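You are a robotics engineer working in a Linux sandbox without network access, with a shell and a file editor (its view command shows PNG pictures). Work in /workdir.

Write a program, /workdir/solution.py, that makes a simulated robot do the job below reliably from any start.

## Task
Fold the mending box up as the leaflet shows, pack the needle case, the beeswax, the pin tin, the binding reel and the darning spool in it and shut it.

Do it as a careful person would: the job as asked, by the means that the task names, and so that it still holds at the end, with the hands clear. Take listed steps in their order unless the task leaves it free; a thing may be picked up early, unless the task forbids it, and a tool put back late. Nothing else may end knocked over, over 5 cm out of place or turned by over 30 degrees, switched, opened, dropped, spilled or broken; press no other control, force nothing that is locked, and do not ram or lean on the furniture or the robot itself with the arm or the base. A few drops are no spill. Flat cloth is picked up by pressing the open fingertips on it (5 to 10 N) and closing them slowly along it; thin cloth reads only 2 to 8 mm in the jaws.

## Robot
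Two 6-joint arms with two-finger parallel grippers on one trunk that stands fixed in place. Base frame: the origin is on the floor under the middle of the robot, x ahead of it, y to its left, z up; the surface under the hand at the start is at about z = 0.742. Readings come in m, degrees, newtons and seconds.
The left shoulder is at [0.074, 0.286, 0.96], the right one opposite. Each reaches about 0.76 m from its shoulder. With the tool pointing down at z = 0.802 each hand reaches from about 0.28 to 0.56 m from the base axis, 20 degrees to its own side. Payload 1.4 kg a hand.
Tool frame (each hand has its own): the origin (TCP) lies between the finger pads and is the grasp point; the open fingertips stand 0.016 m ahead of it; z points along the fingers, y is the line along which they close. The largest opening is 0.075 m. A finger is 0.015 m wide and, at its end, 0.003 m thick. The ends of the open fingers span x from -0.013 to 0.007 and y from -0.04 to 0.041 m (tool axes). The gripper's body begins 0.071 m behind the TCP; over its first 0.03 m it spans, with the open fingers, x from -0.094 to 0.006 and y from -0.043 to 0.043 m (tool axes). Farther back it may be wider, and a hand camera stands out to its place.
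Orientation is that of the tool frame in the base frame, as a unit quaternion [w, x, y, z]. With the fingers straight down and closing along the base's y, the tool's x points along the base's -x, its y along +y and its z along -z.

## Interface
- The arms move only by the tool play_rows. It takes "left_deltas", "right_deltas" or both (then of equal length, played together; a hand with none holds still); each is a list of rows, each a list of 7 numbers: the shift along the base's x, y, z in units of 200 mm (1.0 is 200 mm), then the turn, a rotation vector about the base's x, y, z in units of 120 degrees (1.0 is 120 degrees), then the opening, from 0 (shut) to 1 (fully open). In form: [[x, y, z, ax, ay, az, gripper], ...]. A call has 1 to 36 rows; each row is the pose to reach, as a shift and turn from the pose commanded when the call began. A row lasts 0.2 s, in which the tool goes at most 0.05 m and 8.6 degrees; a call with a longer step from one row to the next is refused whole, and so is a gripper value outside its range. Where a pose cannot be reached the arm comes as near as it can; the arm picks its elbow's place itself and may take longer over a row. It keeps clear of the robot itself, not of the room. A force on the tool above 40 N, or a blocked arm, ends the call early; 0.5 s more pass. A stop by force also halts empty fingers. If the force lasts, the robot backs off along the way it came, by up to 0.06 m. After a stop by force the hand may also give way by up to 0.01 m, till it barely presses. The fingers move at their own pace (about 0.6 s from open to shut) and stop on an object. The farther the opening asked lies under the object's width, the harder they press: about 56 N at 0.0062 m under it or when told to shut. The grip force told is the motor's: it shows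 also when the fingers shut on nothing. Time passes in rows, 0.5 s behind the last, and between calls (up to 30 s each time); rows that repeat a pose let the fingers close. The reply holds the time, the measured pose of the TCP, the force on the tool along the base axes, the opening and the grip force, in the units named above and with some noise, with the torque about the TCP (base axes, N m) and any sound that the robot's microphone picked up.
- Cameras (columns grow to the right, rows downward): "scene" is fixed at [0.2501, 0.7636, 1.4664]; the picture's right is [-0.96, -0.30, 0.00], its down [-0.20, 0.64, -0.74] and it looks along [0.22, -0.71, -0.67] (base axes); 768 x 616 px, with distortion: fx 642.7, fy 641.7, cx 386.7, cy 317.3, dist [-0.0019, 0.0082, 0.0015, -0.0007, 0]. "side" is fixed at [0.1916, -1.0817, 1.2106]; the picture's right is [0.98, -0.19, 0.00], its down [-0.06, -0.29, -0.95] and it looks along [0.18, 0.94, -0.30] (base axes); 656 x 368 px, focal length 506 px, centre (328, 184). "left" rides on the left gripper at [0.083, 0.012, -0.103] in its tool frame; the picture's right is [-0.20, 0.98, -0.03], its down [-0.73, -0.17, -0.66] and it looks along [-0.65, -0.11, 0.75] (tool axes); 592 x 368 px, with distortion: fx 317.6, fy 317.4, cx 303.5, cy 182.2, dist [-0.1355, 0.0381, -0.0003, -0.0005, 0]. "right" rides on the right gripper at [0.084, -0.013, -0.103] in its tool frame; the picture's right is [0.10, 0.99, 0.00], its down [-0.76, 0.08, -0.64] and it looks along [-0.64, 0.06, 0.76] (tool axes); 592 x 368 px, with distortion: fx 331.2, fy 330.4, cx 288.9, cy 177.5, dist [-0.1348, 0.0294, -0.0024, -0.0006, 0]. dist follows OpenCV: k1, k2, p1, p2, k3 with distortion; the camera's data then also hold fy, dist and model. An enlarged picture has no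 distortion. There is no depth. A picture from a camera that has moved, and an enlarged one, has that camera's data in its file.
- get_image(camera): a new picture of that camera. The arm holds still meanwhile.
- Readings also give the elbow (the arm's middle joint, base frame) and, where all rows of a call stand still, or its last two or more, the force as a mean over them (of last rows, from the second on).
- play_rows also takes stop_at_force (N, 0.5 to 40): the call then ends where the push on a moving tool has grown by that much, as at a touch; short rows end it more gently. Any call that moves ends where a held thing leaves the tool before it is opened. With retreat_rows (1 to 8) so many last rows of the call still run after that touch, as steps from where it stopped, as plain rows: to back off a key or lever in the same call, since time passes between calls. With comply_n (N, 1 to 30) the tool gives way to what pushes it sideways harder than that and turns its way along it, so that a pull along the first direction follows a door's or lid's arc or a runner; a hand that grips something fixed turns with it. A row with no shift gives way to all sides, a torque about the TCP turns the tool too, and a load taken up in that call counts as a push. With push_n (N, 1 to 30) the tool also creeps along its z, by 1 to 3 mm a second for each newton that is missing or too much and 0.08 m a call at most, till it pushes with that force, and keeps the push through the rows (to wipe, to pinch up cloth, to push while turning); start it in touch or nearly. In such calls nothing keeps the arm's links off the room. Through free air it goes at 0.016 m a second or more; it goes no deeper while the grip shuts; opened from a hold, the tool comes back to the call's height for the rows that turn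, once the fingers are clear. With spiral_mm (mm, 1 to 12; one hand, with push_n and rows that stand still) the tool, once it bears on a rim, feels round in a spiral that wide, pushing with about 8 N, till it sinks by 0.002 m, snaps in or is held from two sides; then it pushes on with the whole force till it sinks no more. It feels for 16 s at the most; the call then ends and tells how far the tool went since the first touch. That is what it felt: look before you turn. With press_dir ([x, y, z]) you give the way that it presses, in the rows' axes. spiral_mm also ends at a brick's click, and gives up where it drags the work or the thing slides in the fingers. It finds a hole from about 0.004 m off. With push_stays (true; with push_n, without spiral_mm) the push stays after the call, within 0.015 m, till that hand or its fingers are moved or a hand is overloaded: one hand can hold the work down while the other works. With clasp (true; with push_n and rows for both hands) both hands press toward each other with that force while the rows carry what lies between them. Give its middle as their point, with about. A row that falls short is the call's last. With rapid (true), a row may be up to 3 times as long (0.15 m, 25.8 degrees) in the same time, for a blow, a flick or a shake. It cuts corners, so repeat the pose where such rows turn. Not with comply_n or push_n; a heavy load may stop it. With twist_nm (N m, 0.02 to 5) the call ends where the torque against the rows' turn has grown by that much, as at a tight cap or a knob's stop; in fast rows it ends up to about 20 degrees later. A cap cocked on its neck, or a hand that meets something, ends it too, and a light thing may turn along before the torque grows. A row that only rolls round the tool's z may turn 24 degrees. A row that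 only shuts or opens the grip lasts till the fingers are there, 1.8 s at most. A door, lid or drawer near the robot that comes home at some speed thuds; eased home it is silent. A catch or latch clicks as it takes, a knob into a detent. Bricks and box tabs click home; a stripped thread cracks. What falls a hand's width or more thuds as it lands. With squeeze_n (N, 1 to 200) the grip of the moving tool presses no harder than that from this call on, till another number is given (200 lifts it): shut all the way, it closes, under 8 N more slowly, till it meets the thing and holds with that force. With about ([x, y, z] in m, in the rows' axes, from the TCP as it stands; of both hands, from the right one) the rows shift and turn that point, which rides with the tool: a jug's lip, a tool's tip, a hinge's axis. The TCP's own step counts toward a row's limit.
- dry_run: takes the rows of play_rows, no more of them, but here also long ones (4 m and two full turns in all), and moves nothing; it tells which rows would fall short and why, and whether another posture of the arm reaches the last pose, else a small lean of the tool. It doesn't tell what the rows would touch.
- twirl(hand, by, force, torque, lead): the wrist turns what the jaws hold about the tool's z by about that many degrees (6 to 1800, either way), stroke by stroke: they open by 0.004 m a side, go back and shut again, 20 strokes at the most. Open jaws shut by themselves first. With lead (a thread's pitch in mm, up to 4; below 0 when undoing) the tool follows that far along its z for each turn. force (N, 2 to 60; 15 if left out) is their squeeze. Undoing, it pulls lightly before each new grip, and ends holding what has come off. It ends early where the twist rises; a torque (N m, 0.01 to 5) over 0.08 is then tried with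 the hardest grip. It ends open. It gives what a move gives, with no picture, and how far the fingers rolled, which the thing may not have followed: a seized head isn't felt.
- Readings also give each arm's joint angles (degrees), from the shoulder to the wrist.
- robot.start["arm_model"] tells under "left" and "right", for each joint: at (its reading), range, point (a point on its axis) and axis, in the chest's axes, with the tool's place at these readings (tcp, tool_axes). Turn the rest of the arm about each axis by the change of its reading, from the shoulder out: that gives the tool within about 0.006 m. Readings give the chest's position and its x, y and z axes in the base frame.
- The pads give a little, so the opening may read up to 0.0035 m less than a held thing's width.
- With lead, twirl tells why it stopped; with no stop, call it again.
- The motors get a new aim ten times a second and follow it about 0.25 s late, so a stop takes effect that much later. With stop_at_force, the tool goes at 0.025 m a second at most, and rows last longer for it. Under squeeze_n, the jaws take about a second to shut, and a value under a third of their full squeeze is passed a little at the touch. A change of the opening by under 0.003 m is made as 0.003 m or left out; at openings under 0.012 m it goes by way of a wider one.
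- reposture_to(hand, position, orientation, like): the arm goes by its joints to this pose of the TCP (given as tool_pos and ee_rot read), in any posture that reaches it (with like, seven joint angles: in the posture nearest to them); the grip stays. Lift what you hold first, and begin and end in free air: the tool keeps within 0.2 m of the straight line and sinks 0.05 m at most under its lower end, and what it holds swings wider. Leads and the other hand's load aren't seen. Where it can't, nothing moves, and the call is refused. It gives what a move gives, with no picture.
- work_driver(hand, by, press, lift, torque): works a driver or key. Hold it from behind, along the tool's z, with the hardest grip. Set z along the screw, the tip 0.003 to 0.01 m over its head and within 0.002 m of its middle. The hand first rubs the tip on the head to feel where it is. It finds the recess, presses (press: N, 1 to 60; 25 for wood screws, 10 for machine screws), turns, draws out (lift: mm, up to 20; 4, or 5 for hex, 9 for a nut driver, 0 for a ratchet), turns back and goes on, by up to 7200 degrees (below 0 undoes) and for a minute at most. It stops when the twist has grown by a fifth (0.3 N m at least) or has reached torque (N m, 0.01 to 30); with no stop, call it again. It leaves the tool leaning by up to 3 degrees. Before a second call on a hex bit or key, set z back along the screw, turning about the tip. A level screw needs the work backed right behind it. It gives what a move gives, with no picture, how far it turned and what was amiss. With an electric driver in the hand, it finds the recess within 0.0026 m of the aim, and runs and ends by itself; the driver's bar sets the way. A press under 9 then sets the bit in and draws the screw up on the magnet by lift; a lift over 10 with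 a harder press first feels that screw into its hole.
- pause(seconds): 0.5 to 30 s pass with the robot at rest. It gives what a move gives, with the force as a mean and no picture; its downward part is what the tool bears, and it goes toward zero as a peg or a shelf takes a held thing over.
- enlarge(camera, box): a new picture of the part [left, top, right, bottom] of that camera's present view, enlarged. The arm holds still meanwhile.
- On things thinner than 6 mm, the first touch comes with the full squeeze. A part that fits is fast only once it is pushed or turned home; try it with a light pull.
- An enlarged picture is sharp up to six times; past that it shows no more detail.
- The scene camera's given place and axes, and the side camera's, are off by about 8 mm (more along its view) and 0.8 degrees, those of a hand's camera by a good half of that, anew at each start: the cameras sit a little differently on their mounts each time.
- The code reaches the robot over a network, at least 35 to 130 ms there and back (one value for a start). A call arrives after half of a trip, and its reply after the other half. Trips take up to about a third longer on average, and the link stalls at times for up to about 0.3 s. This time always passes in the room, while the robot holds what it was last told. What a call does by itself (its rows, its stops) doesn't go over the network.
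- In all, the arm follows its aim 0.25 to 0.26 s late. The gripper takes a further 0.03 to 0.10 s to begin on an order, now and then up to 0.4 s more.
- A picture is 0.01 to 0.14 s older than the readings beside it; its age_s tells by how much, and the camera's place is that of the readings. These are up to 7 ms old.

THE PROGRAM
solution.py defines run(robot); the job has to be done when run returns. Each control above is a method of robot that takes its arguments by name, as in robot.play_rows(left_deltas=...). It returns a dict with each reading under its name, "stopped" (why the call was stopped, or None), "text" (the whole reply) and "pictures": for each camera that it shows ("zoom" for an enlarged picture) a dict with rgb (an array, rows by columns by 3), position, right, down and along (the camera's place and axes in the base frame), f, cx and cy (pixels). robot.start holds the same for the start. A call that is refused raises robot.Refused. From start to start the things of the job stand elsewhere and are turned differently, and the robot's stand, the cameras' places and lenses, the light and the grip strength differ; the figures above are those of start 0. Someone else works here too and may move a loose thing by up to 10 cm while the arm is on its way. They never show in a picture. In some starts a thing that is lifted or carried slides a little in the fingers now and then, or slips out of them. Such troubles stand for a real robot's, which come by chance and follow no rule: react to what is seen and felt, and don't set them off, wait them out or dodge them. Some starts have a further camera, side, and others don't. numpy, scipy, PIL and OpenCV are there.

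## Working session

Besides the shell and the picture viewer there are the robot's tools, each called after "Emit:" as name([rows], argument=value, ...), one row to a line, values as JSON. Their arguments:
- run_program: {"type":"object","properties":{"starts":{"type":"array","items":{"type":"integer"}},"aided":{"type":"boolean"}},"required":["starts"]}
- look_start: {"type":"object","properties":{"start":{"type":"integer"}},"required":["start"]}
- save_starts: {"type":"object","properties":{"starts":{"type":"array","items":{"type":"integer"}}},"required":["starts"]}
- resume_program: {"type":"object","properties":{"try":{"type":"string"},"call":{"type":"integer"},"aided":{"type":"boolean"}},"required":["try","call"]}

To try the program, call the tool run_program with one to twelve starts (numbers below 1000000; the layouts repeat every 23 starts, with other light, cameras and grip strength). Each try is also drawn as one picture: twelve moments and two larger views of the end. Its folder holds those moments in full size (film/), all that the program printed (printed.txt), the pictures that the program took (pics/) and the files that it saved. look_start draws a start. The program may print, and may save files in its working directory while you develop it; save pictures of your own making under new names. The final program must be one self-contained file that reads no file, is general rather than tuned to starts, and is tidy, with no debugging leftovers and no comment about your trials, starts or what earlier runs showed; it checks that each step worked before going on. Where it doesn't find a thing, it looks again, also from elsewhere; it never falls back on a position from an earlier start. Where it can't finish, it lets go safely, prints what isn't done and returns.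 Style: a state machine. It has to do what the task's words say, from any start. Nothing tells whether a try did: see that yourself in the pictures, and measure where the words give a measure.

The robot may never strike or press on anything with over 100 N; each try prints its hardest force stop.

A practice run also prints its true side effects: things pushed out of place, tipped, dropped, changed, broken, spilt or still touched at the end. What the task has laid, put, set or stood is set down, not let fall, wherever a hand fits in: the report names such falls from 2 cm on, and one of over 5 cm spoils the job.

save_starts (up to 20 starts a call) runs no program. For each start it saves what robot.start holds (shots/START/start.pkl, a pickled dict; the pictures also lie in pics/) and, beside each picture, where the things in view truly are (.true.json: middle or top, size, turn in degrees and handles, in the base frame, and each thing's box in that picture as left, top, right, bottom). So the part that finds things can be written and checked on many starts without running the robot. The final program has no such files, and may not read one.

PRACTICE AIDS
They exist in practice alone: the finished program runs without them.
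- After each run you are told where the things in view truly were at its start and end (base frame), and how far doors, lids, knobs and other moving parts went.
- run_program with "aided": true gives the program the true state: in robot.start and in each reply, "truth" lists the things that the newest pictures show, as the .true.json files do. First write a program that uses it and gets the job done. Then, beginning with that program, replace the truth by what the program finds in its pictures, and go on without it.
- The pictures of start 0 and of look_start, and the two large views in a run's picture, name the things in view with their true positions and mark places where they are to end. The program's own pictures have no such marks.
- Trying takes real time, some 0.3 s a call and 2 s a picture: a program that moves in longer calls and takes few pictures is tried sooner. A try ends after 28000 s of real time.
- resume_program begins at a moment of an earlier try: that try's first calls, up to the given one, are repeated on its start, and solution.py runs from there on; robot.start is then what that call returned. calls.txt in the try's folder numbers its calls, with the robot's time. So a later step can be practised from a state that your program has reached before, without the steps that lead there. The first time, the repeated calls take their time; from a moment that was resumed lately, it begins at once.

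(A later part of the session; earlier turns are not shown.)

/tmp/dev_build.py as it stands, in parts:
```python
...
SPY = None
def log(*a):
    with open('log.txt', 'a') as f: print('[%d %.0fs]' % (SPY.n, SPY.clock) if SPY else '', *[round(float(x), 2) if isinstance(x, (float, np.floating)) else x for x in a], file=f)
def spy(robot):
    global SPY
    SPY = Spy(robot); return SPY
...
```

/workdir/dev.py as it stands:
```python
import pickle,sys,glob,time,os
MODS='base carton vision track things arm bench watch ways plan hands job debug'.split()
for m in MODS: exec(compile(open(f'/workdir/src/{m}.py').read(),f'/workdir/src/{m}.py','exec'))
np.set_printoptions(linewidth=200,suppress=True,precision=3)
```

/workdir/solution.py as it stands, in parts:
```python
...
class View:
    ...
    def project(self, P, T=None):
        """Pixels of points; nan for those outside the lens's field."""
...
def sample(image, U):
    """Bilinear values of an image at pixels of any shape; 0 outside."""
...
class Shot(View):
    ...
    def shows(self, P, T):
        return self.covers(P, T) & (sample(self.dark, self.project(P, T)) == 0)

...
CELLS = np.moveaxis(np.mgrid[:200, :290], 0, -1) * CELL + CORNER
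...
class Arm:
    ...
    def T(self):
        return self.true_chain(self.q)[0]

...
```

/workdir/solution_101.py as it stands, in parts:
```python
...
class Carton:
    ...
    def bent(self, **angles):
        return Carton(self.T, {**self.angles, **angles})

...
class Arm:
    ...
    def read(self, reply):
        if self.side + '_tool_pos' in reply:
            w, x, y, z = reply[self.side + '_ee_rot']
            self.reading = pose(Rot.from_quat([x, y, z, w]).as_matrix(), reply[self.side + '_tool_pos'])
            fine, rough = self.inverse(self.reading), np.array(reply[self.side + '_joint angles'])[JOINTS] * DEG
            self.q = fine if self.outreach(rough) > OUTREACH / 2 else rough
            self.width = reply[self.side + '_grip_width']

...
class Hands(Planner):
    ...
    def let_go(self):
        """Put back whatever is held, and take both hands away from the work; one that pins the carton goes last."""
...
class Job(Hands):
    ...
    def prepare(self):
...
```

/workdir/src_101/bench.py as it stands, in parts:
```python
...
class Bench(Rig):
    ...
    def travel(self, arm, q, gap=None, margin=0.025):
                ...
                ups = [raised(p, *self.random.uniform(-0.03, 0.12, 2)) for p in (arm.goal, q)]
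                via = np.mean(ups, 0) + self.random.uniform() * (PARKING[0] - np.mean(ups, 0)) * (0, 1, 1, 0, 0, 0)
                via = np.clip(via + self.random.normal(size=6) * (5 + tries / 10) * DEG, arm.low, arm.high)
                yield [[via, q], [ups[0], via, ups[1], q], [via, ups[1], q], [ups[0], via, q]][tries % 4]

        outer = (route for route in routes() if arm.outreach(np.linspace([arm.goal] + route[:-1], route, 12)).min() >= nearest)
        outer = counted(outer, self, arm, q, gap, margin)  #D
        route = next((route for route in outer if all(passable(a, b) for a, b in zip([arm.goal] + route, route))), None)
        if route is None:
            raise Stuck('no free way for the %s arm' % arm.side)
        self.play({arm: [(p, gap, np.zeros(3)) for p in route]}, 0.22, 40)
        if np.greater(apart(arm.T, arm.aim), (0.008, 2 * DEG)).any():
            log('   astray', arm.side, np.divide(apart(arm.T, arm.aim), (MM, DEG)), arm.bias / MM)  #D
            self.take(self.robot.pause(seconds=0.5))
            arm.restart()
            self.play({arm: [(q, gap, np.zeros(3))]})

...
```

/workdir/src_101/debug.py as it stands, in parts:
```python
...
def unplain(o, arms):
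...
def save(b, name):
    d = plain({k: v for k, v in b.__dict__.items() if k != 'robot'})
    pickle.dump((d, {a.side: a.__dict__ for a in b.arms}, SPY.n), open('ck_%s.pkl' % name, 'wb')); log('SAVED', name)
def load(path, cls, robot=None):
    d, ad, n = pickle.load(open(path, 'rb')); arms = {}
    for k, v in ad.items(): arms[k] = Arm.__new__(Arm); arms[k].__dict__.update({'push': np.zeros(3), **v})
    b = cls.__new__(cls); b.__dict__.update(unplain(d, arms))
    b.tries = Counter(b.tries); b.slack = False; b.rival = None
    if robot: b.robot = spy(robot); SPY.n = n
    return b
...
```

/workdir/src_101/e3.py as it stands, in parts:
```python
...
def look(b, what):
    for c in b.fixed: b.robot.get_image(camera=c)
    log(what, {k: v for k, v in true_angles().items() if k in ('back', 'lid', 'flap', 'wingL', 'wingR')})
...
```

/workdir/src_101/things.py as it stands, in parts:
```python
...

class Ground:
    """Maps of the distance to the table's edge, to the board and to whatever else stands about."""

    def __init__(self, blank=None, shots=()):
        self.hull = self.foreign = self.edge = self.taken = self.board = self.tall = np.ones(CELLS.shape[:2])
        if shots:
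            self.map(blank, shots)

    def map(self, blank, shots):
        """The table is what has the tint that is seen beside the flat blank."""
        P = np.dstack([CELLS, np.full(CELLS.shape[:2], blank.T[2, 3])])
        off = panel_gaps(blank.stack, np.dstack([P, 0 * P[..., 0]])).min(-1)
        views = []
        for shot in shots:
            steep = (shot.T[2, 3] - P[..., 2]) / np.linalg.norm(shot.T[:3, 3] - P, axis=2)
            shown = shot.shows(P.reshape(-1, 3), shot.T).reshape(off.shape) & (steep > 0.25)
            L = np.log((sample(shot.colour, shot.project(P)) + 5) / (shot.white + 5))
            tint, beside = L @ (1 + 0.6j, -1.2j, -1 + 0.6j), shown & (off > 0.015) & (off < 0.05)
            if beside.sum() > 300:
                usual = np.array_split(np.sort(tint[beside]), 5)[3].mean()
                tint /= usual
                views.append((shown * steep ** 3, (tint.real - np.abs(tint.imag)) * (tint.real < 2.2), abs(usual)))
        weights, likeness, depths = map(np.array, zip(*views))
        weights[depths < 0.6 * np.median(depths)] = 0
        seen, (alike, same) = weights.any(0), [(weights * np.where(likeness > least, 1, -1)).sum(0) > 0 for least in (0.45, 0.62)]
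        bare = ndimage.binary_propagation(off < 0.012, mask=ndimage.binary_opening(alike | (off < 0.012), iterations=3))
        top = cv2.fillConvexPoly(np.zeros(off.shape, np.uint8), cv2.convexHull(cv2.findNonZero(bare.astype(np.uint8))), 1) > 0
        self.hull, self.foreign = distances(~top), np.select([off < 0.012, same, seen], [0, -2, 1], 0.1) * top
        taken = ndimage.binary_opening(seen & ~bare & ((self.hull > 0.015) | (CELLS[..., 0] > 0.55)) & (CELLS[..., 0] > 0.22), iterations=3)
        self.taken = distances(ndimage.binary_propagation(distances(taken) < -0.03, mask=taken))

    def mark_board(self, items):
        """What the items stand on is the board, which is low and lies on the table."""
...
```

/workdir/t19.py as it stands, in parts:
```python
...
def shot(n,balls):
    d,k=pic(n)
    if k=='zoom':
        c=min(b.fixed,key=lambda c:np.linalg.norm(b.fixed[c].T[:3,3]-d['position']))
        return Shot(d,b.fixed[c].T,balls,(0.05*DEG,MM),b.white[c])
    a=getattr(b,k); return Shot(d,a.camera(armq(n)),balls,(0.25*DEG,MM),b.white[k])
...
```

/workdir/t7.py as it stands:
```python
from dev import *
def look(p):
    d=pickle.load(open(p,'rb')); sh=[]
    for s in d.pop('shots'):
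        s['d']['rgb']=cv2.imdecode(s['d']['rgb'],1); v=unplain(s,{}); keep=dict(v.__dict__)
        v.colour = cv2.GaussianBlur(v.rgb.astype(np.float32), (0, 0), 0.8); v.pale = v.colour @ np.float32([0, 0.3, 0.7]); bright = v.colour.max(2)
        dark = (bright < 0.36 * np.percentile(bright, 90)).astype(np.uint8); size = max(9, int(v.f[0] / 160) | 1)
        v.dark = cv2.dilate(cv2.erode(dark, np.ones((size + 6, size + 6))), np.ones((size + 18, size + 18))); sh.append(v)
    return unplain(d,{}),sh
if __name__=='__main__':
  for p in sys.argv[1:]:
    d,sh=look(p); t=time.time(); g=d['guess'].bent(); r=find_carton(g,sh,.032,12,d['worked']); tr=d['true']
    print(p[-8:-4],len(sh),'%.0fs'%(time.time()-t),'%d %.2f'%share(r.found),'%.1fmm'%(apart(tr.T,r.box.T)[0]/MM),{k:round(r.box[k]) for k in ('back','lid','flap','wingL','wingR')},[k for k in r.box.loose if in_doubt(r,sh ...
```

View /tmp/x.png

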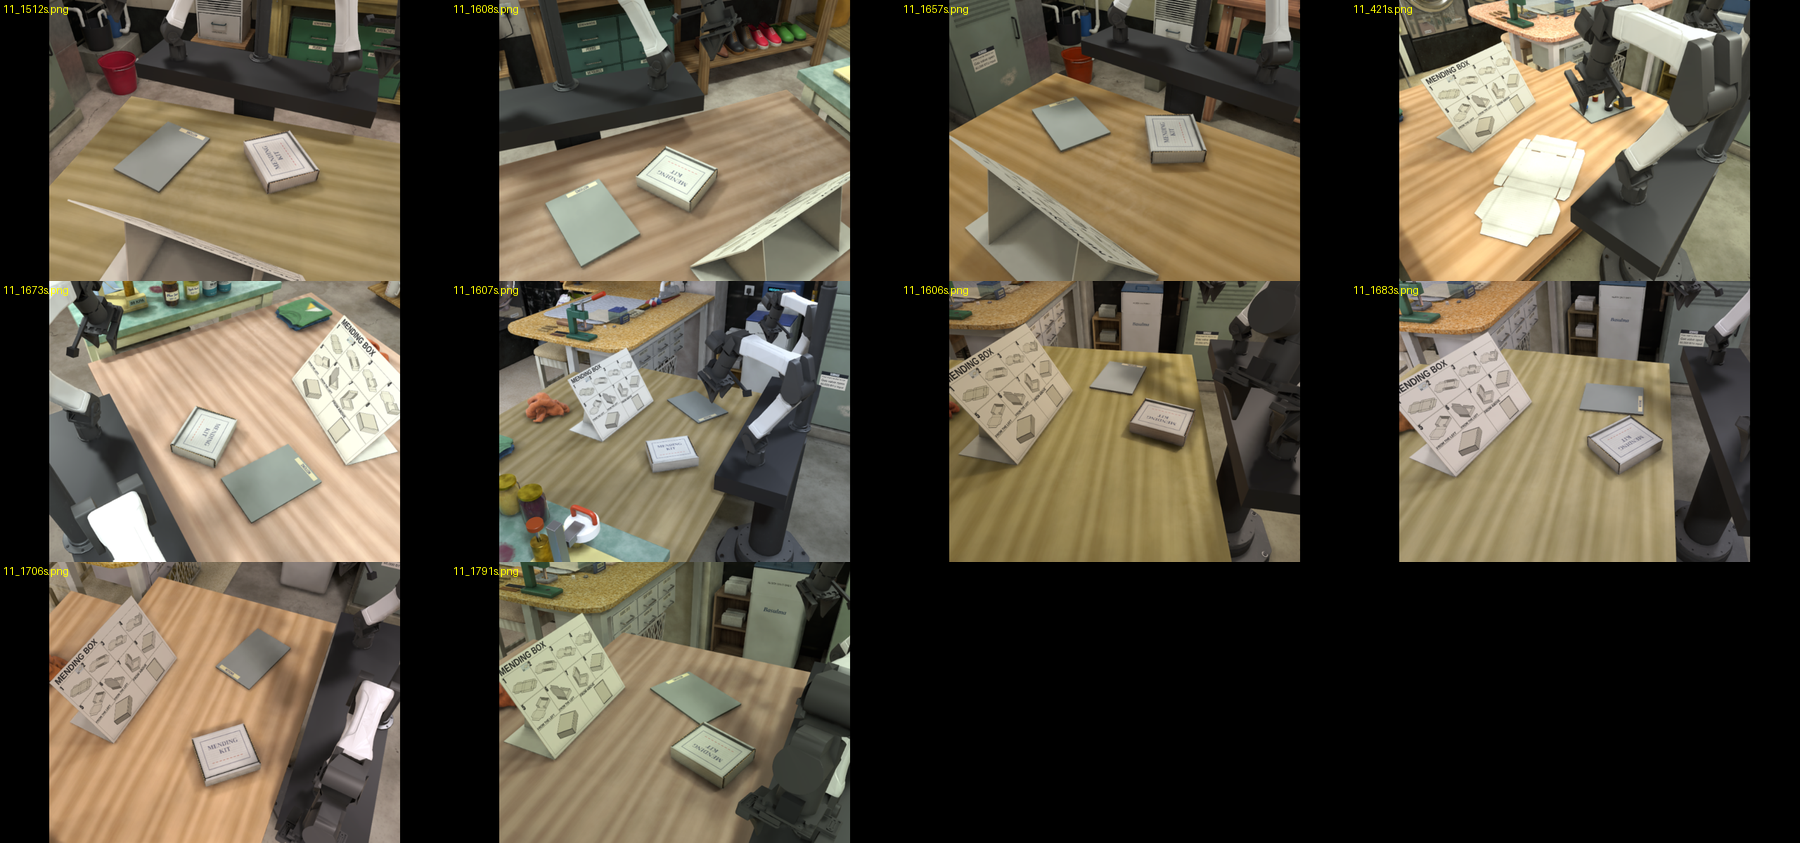

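View /workdir/runs/101_start400/film.png

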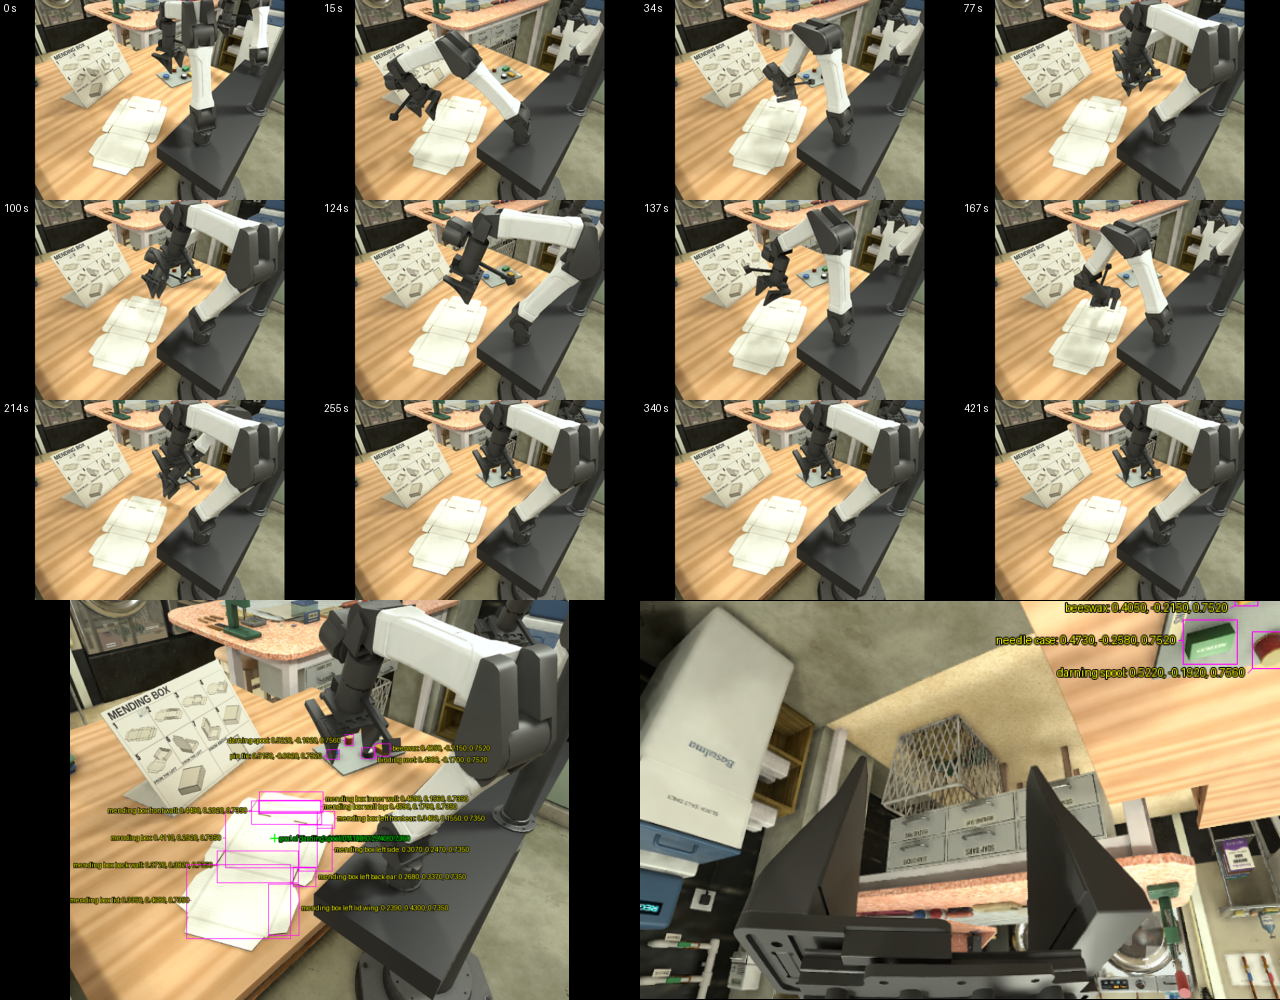

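```bash
cd /workdir && cat > src/e7.py <<'EOF'

def run(robot):
    robot = spy(robot); b = Job(robot)
    for k in range(2):
        try: b.prepare(); break
        except Stuck as e:
            log('STUCK', __import__('traceback').format_exc()); save(b, 'stuck%d' % SPY.n); b.let_go()
    save(b, 'ready')
EOF
python3 - <<'EOF'
s = open('src/bench.py').read()
s = s.replace("""        if route is None:
""", """        if route is None:
            self.wish = (arm.side, q, gap, margin)  #D
""")
open('src/bench.py', 'w').write(s)
EOF
./build.sh e7; sed -n 1,71p src/watch.py; sed -n 100,190p src/watch.py; sed -n 1,31p src/things.py
```

```text
# ---------------------------------------------------------------------------------------------
# Looking: calibration on the flat blank, then keeping track of the carton and the items
# ---------------------------------------------------------------------------------------------


class Watcher(Bench):
    def all_balls(self):
        return np.vstack([arm.balls(arm.q, arm.width) for arm in self.arms])

    def hand_shot(self, arm):
        pic = self.robot.get_image(camera=arm.side)['pictures'][arm.side]
        return Shot(pic, arm.camera(arm.q), self.all_balls(), (0.25 * DEG, MM), self.white.get(arm.side))

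    def fixed_shot(self, camera, points=None):
        """A fixed camera's picture, enlarged round the points if there are any."""
        view = self.fixed[camera]
        if points is None:
            pic = self.robot.get_image(camera=camera)['pictures'][camera]
        else:
            U, size = np.nan_to_num(view.project(points)), vec(view.w, view.h)
            half = size * np.clip(((np.ptp(U, axis=0) + 30) / size).max(), 0.2, 0.95) / 2
            middle = np.clip((U.max(0) + U.min(0)) / 2, half, size - half)
            pic = self.robot.enlarge(camera=camera, box=[int(v) for v in (*(middle - half), *(middle + half))])['pictures']['zoom']
        return Shot(pic, view.T, self.all_balls(), (0.05 * DEG, MM), self.white.get(camera))

    def register(self, camera):
        """Find a fixed camera's true pose from the flat blank. Tells whether it sees enough of it."""
        for points in (None, self.box.outline()):
            shot = self.fixed_shot(camera, points)
            shot.slack = np.repeat((0.8 * DEG, 20 * MM), 3)
            if points is None:
                shot.T = shot.swing_onto(self.box, 3)
            _, (self.fixed[camera].T,), found, _ = fit(self.box, [shot])
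        count, part = share(found)
        log('register', camera, count, part)  #D
        if count > 100 and part > 0.7:
            self.white[camera] = shot.card_colour(self.box)
        return camera in self.white

    def find_blank(self):
        """Find the flat blank, and with it the table's height and the fixed cameras' true poses."""
        for _ in PARKING:
            self.park(*self.arms)
            for camera in sorted(self.fixed):
                shot = self.fixed_shot(camera)
                shot.slack = np.repeat((0.8 * DEG, 8 * MM), 3)
                box, _, found, _ = fit(search_blank(shot, self.table), [shot], place=(0, 0, 0.1, 0.03, 0.03, 0.008), radii=(8, 6, 4, 3, 2))
                count, part = share(found)
                log('blank', camera, count, part)  #D
                if count > 120 and part > 0.7:
                    self.box, self.table = box, box.T[2, 3] - THICK / 2
                    self.fixed = {name: view for name, view in self.fixed.items() if self.register(name)}
                    return
            for arm in self.arms:
                arm.parking.append(arm.parking.pop(0))
        raise Stuck('the flat box is nowhere to be seen')

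    def refind_blank(self):
        """Follow the flat blank with a fixed camera; returns how far it has moved."""
        before = self.box
        shot = self.fixed_shot(min(self.fixed), before.outline())
        box, _, found, _ = fit(before, [shot], place=(0, 0, 0.1, 0.03, 0.03, 0), radii=(14, 8, 5, 3, 2))
        if share(found)[1] < 0.8:
            shot = self.fixed_shot(min(self.fixed))
            box, _, found, _ = fit(search_blank(shot, before.T[2, 3]), [shot], place=(0, 0, 0.1, 0.03, 0.03, 0))
        if share(found)[0] < 60 or share(found)[1] < 0.65:
            return None
        self.box = box
        return np.linalg.norm(box.outline() - before.outline(), axis=1).max()
            known = known + gain
            chosen.append(q)
        return sorted(chosen, key=lambda q: q[5])

    def sight(self, arm, q):
        """Go to a posture and find the blank's edges in the hand camera's picture."""
        self.travel(arm, q, OPEN)
        shot = self.hand_shot(arm)
        shot.slack = np.repeat((3 * DEG, 15 * MM), 3)
        shot.T = shot.swing_onto(self.box, 8)
        found, = fit(self.box, [shot], radii=(12, 8, 5, 3, 2)).found
        count, part = share([found])
        if count > 60 and part > 0.75:
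            return arm.q.copy(), shot, self.box, {key: value[found['good']][::2] for key, value in found.items()}

    def calibrate(self, arm):
        """Find the errors of an arm's readings and of its camera's mount, with the blank as the target. Gives the shots."""
        def misses(x, sightings):
            return [shot.misses(box, arm.camera(q, ERROR_USUAL + x * ERROR_SPREAD), found) for q, shot, box, found in sightings]

        def solve(sightings):
            x = least_squares(lambda x: np.r_[np.concatenate(misses(x, sightings)) / 3, x], np.zeros(len(ERROR_USUAL))).x
            return x, np.array([np.sqrt((r ** 2).mean()) for r in misses(x, sightings)])

        sightings = []
        for count in (11, 8, 8):
            for q in self.telling_postures(arm, count):
                seen = self.sight(arm, q)
                if seen is None or solve(sightings + [seen])[1].max() > 1.5:
                    self.refind_blank()
                    seen = self.sight(arm, q)
                if seen:
                    x, rms = solve(sightings + [seen])
                    if rms.max() < 2:
                        sightings.append(seen)
                        arm.errors = ERROR_USUAL + x * ERROR_SPREAD
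            self.park(arm)
            if (self.refind_blank() or 0) > 2 * MM:
                sightings, arm.errors = [], ERROR_USUAL.copy()
            if len(sightings) >= 9:
                log('cal', arm.side, len(sightings), rms, arm.errors[:8] / DEG, arm.errors[8:11] / MM, arm.errors[11:14] / DEG, arm.errors[14:17] / MM)  #D
                self.white[arm.side] = np.median([shot.card_colour(box) for _, shot, box, _ in sightings], 0)
                for q, shot, box, _ in sightings:
                    shot.T, shot.white = arm.camera(q), shot.card_colour(box)
                return [shot for _, shot, _, _ in sightings]
        raise Stuck('the %s arm could not be calibrated' % arm.side)

    def view_from(self, point, distance, bearing=None):
        """A list with a hand camera's shot of the point, or an empty one where neither hand can see it."""
        for arm in sorted(self.arms,
                          key=lambda arm: np.linalg.norm(arm.base - point - (0 if bearing is None else 0.2 * level_axes(bearing)[0]))):
            self.park(self.other(arm))
            q = self.vantage(arm, point, distance, bearing)
            if q is not None:
                self.travel(arm, q, OPEN)
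                return [self.hand_shot(arm)]
        return []

    def views_of(self, points, margin):
        around = points[:, None] + margin * np.vstack([np.eye(3), -np.eye(3)[:2]])
        return [self.fixed_shot(camera, around.reshape(-1, 3)) for camera in self.fixed]

    def map_ground(self, shots):
        self.ground = Ground(self.box, shots)
        self.spot_items(KINDS, shots)
        self.ground.mark_board(self.items.values())

    def level(self, point):
        """The height of whatever an item at this point would stand on; None where there can be none."""
        if self.contains(point):
            return self.table + THICK
        if lookup(self.ground.hull, point) > 0 and min(np.linalg.norm((point - arm.base)[:2]) for arm in self.arms) < 0.75:
            return self.table + BOARD * (lookup(self.ground.taken, point) < 0.008)

    def spot_items(self, names, shots, tips=()):
        """Look for these items in the shots, lying as before or tipped by `tips`; returns the names of those that are not there."""
        missing = []
        for name in names:
            known = [self.items[name]] if name in self.items else self.items.values()
            near = np.mean([item.T[:3, 3] for item in known], 0) if known else None
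            item = find_item(name, shots, self.table, self.level, near, [self.items[name].tipped if name in self.items else 0, *tips])
            item = check_item(self, name, item, shots)  #D
            if item:
                self.items[name] = item
            else:
                missing.append(name)
        self.mind()
        return missing

    def seek_items(self, names):
        """Look for these items, on any face, from one place after another; returns the names of those that stay unseen."""


# ---------------------------------------------------------------------------------------------
# The table and the things on it
# ---------------------------------------------------------------------------------------------

CELL, CORNER = 5 * MM, vec(0, -0.6)
CELLS = np.moveaxis(np.mgrid[:200, :290], 0, -1) * CELL + CORNER
BOARD, TALL = 9 * MM, 0.35


def distances(cells):
    """How far each cell is from the marked ones; below 0 among them."""
    return (ndimage.distance_transform_edt(~cells) - ndimage.distance_transform_edt(cells)) * CELL if cells.any() else np.ones(cells.shape)


def lookup(field, P):
    i, j = np.moveaxis(np.clip(np.round((P[..., :2] - CORNER) / CELL), 0, np.subtract(field.shape, 1)).astype(int), -1, 0)
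    return field[i, j]


def near_edge(foreign):
    """How far each cell lies beyond the straight line that leaves most of what is foreign to the table on the robot's side."""
    cuts = []
    for normal in level_axes(np.arange(-60, 61) * DEG)[0]:
        ahead = CELLS @ normal[:2]
        sums = np.cumsum(np.bincount(((ahead - ahead.min()) / CELL).astype(int).ravel(), foreign.ravel()))
        cuts.append((sums.max(), ahead - ahead.min() - (sums.argmax() + 1) * CELL))
    return max(cuts, key=lambda cut: cut[0])[1]
```

Emit:
run_program(starts=[400], aided=true)

```text
start 400: the program ran to its end; ended at 304 s after 131 calls; force stops 0; side effects: none; picture: runs/102_start400/film.png
truly, at the start (base frame, m): mending box middle [0.411, 0.292, 0.735], turned 23.0 degrees; needle case middle [0.473, -0.258, 0.752], turned -101.0 degrees; mending box inside top [0.41, 0.294, 0.736], turned 23.0 degrees; beeswax middle [0.405, -0.215, 0.752], turned 174.0 degrees; pin tin middle [0.515, -0.092, 0.752], turned 23.0 degrees; binding reel middle [0.43, -0.17, 0.752], turned -26.0 degrees; darning spool middle [0.522, -0.192, 0.756], turned -88.0 degrees; mending box left front ear middle [0.346, 0.155, 0.735], turned to -0.0 degrees (shut 90.0, open 0.0); mending box left side middle [0.307, 0.247, 0.735], turned to 0.0 degrees (shut 90.0, open 0.0); mending box inner wall middle [0.469, 0.156, 0.735], turned to 0.0 degrees (shut 90.0, open 0.0); mending box wall top middle [0.459, 0.179, 0.735], turned to -0.0 degrees (shut 90.0, open 0.0); mending box front wall middle [0.449, 0.202, 0.735], turned to -0.0 degrees (shut 90.0, open 0.0); mending box left back ear middle [0.268, 0.337, 0.735], turned to 0.0 degrees (shut 90.0, open 0.0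); mending box right front ear middle [0.554, 0.244, 0.735], turned to -0.0 degrees (shut 90.0, open 0.0); mending box back wall middle [0.372, 0.382, 0.735], turned to -0.0 degrees (shut 90.0, open 0.0); mending box right side middle [0.515, 0.337, 0.735], turned to 0.0 degrees (shut 90.0, open 0.0)
truly, at the end (base frame, m): mending box middle [0.411, 0.292, 0.735], turned 23.0 degrees; needle case middle [0.473, -0.258, 0.752], turned -101.0 degrees; mending box inside top [0.41, 0.294, 0.736], turned 23.0 degrees; beeswax middle [0.405, -0.215, 0.752], turned 174.0 degrees; pin tin middle [0.515, -0.092, 0.752], turned 23.0 degrees; binding reel middle [0.43, -0.17, 0.752], turned -26.0 degrees; darning spool middle [0.522, -0.192, 0.756], turned -88.0 degrees; notions board middle [0.473, -0.181, 0.738], turned -19.0 degrees; mending box left side middle [0.307, 0.247, 0.735], turned to 0.0 degrees (shut 90.0, open 0.0); mending box left back ear middle [0.268, 0.337, 0.735], turned to 0.0 degrees (shut 90.0, open 0.0); mending box left front ear middle [0.346, 0.155, 0.735], turned to -0.0 degrees (shut 90.0, open 0.0); mending box left lid wing middle [0.239, 0.43, 0.735], turned to 0.0 degrees (shut 90.0, open 0.0); mending box back wall middle [0.372, 0.382, 0.735], turned to -0.0 degrees (shut 90.0, open 0.0); mending box front wall middle [0.449, 0.202, 0.735], turned to -0.0 degrees (shut 90.0, open 0.0); mending box wall top middle [0.459, 0.179, 0.735], turned to -0.0 degrees (shut 90.0, open 0.0); mending box inner wall middle [0.469, 0.156, 0.735], turned to 0.0 degrees (shut 90.0, open 0.0)
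truly, parts that move: mending box left front ear turns from 90 (shut) to 0 (open) degrees: -0 at the start, -0 to -0 on the way, -0 at the end; mending box left side turns from 90 (shut) to 0 (open) degrees: 0 at the start, 0 to 0 on the way, 0 at the end; mending box inner wall turns from 90 (shut) to 0 (open) degrees: 0 at the start, 0 to 0 on the way, 0 at the end; mending box wall top turns from 90 (shut) to 0 (open) degrees: -0 at the start, -0 to -0 on the way, -0 at the end; mending box front wall turns from 90 (shut) to 0 (open) degrees: -0 at the start, -0 to -0 on the way, -0 at the end; mending box left back ear turns from 90 (shut) to 0 (open) degrees: 0 at the start, 0 to 0 on the way, 0 at the end; mending box right front ear turns from 90 (shut) to 0 (open) degrees: -0 at the start, -0 to -0 on the way, -0 at the end; mending box back wall turns from 90 (shut) to 0 (open) degrees: -0 at the start, -0 to -0 on the way, -0 at the end
```

```bash
cd /workdir && cp solution_101.py solution.py; cut -c1-200 runs/102_start400/log.txt; ls runs/102_start400; ls runs/*/ground.pkl | wc -l; grep -ln "ground.pkl" *.py
```

```text
[3 4s] blank scene 456 0.98
[5 4s] register scene 467 1.0
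[7 4s] register side 445 1.0
[32 50s] cal left 11 [0.51 0.46 0.55 0.82 0.45 0.59 0.78 0.53 0.58 0.72 0.58] [ 0.07  0.9   0.06  3.33 -0.88 -0.96 -0.07 -1.04] [ 1.96 -3.04 -1.7 ] [-0.09  0.12  0.08] [ 1.28 -1.2   5.97]
[32 50s]   route tries 100 right
[32 50s]   route tries 250 right
[55 102s]   route tries 100 right
[55 102s]   route tries 250 right
[55 102s]   route tries 400 right
[55 102s]   route tries 550 right
[55 102s] STUCK Traceback (most recent call last):
  File "solution.py", line 2652, in run
    try: b.prepare(); break
         ~~~~~~~~~^^
  File "solution.py", line 2426, in prepare
    shots = [shot for arm in self.arms for shot in self.calibrate(arm)]
                                                   ~~~~~~~~~~~~~~^^^^^
  File "solution.py", line 1330, in calibrate
    self.park(arm)
    ~~~~~~~~~^^^^^
  File "solution.py", line 1180, in park
    self.travel(arm, q)
    ~~~~~~~~~~~^^^^^^^^
  File "solution.py", line 1165, in travel
    raise Stuck('no free way for the %s arm' % arm.side)
<run_path>.Stuck: no free way for the right arm

[55 102s] SAVED stuck55
[60 120s] blank scene 457 0.98
[62 120s] register scene 467 1.0
[64 120s] register side 445 1.0
[89 164s] cal left 11 [0.58 1.32 0.47 1.07 0.49 0.54 1.13 1.08 1.01 0.4  1.12] [ 0.1   0.81  0.57  2.69 -0.89 -0.83  0.03 -0.92] [ 1.62 -2.76  1.59] [-0.21  0.18  0.12] [ 1.15 -2.75  7.52]
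[89 164s]   route tries 100 right
[112 208s]   route tries 100 right
[114 215s] cal right 11 [0.81 0.47 0.65 0.82 0.43 0.8  0.62 0.58 1.25 0.84 0.84] [-0.15  0.85  0.19  0.19 -0.08 -3.43 -0.09 -0.88] [ 0.77 -3.33  3.44] [-0.29  0.07 -0.09] [ 2.3  -1.04 -9.28]
[131 303s] items 5
[131 303s] SAVED ready
calls.txt
ck_ready.pkl
ck_stuck55.pkl
film
film.png
ground.pkl
ground.png
log.txt
pics
printed.txt
solution.py
93
t12.py
t16.py
t17.py
t21.py
```

View /workdir/runs/102_start400/ground.png

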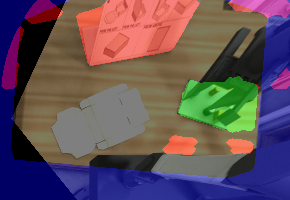

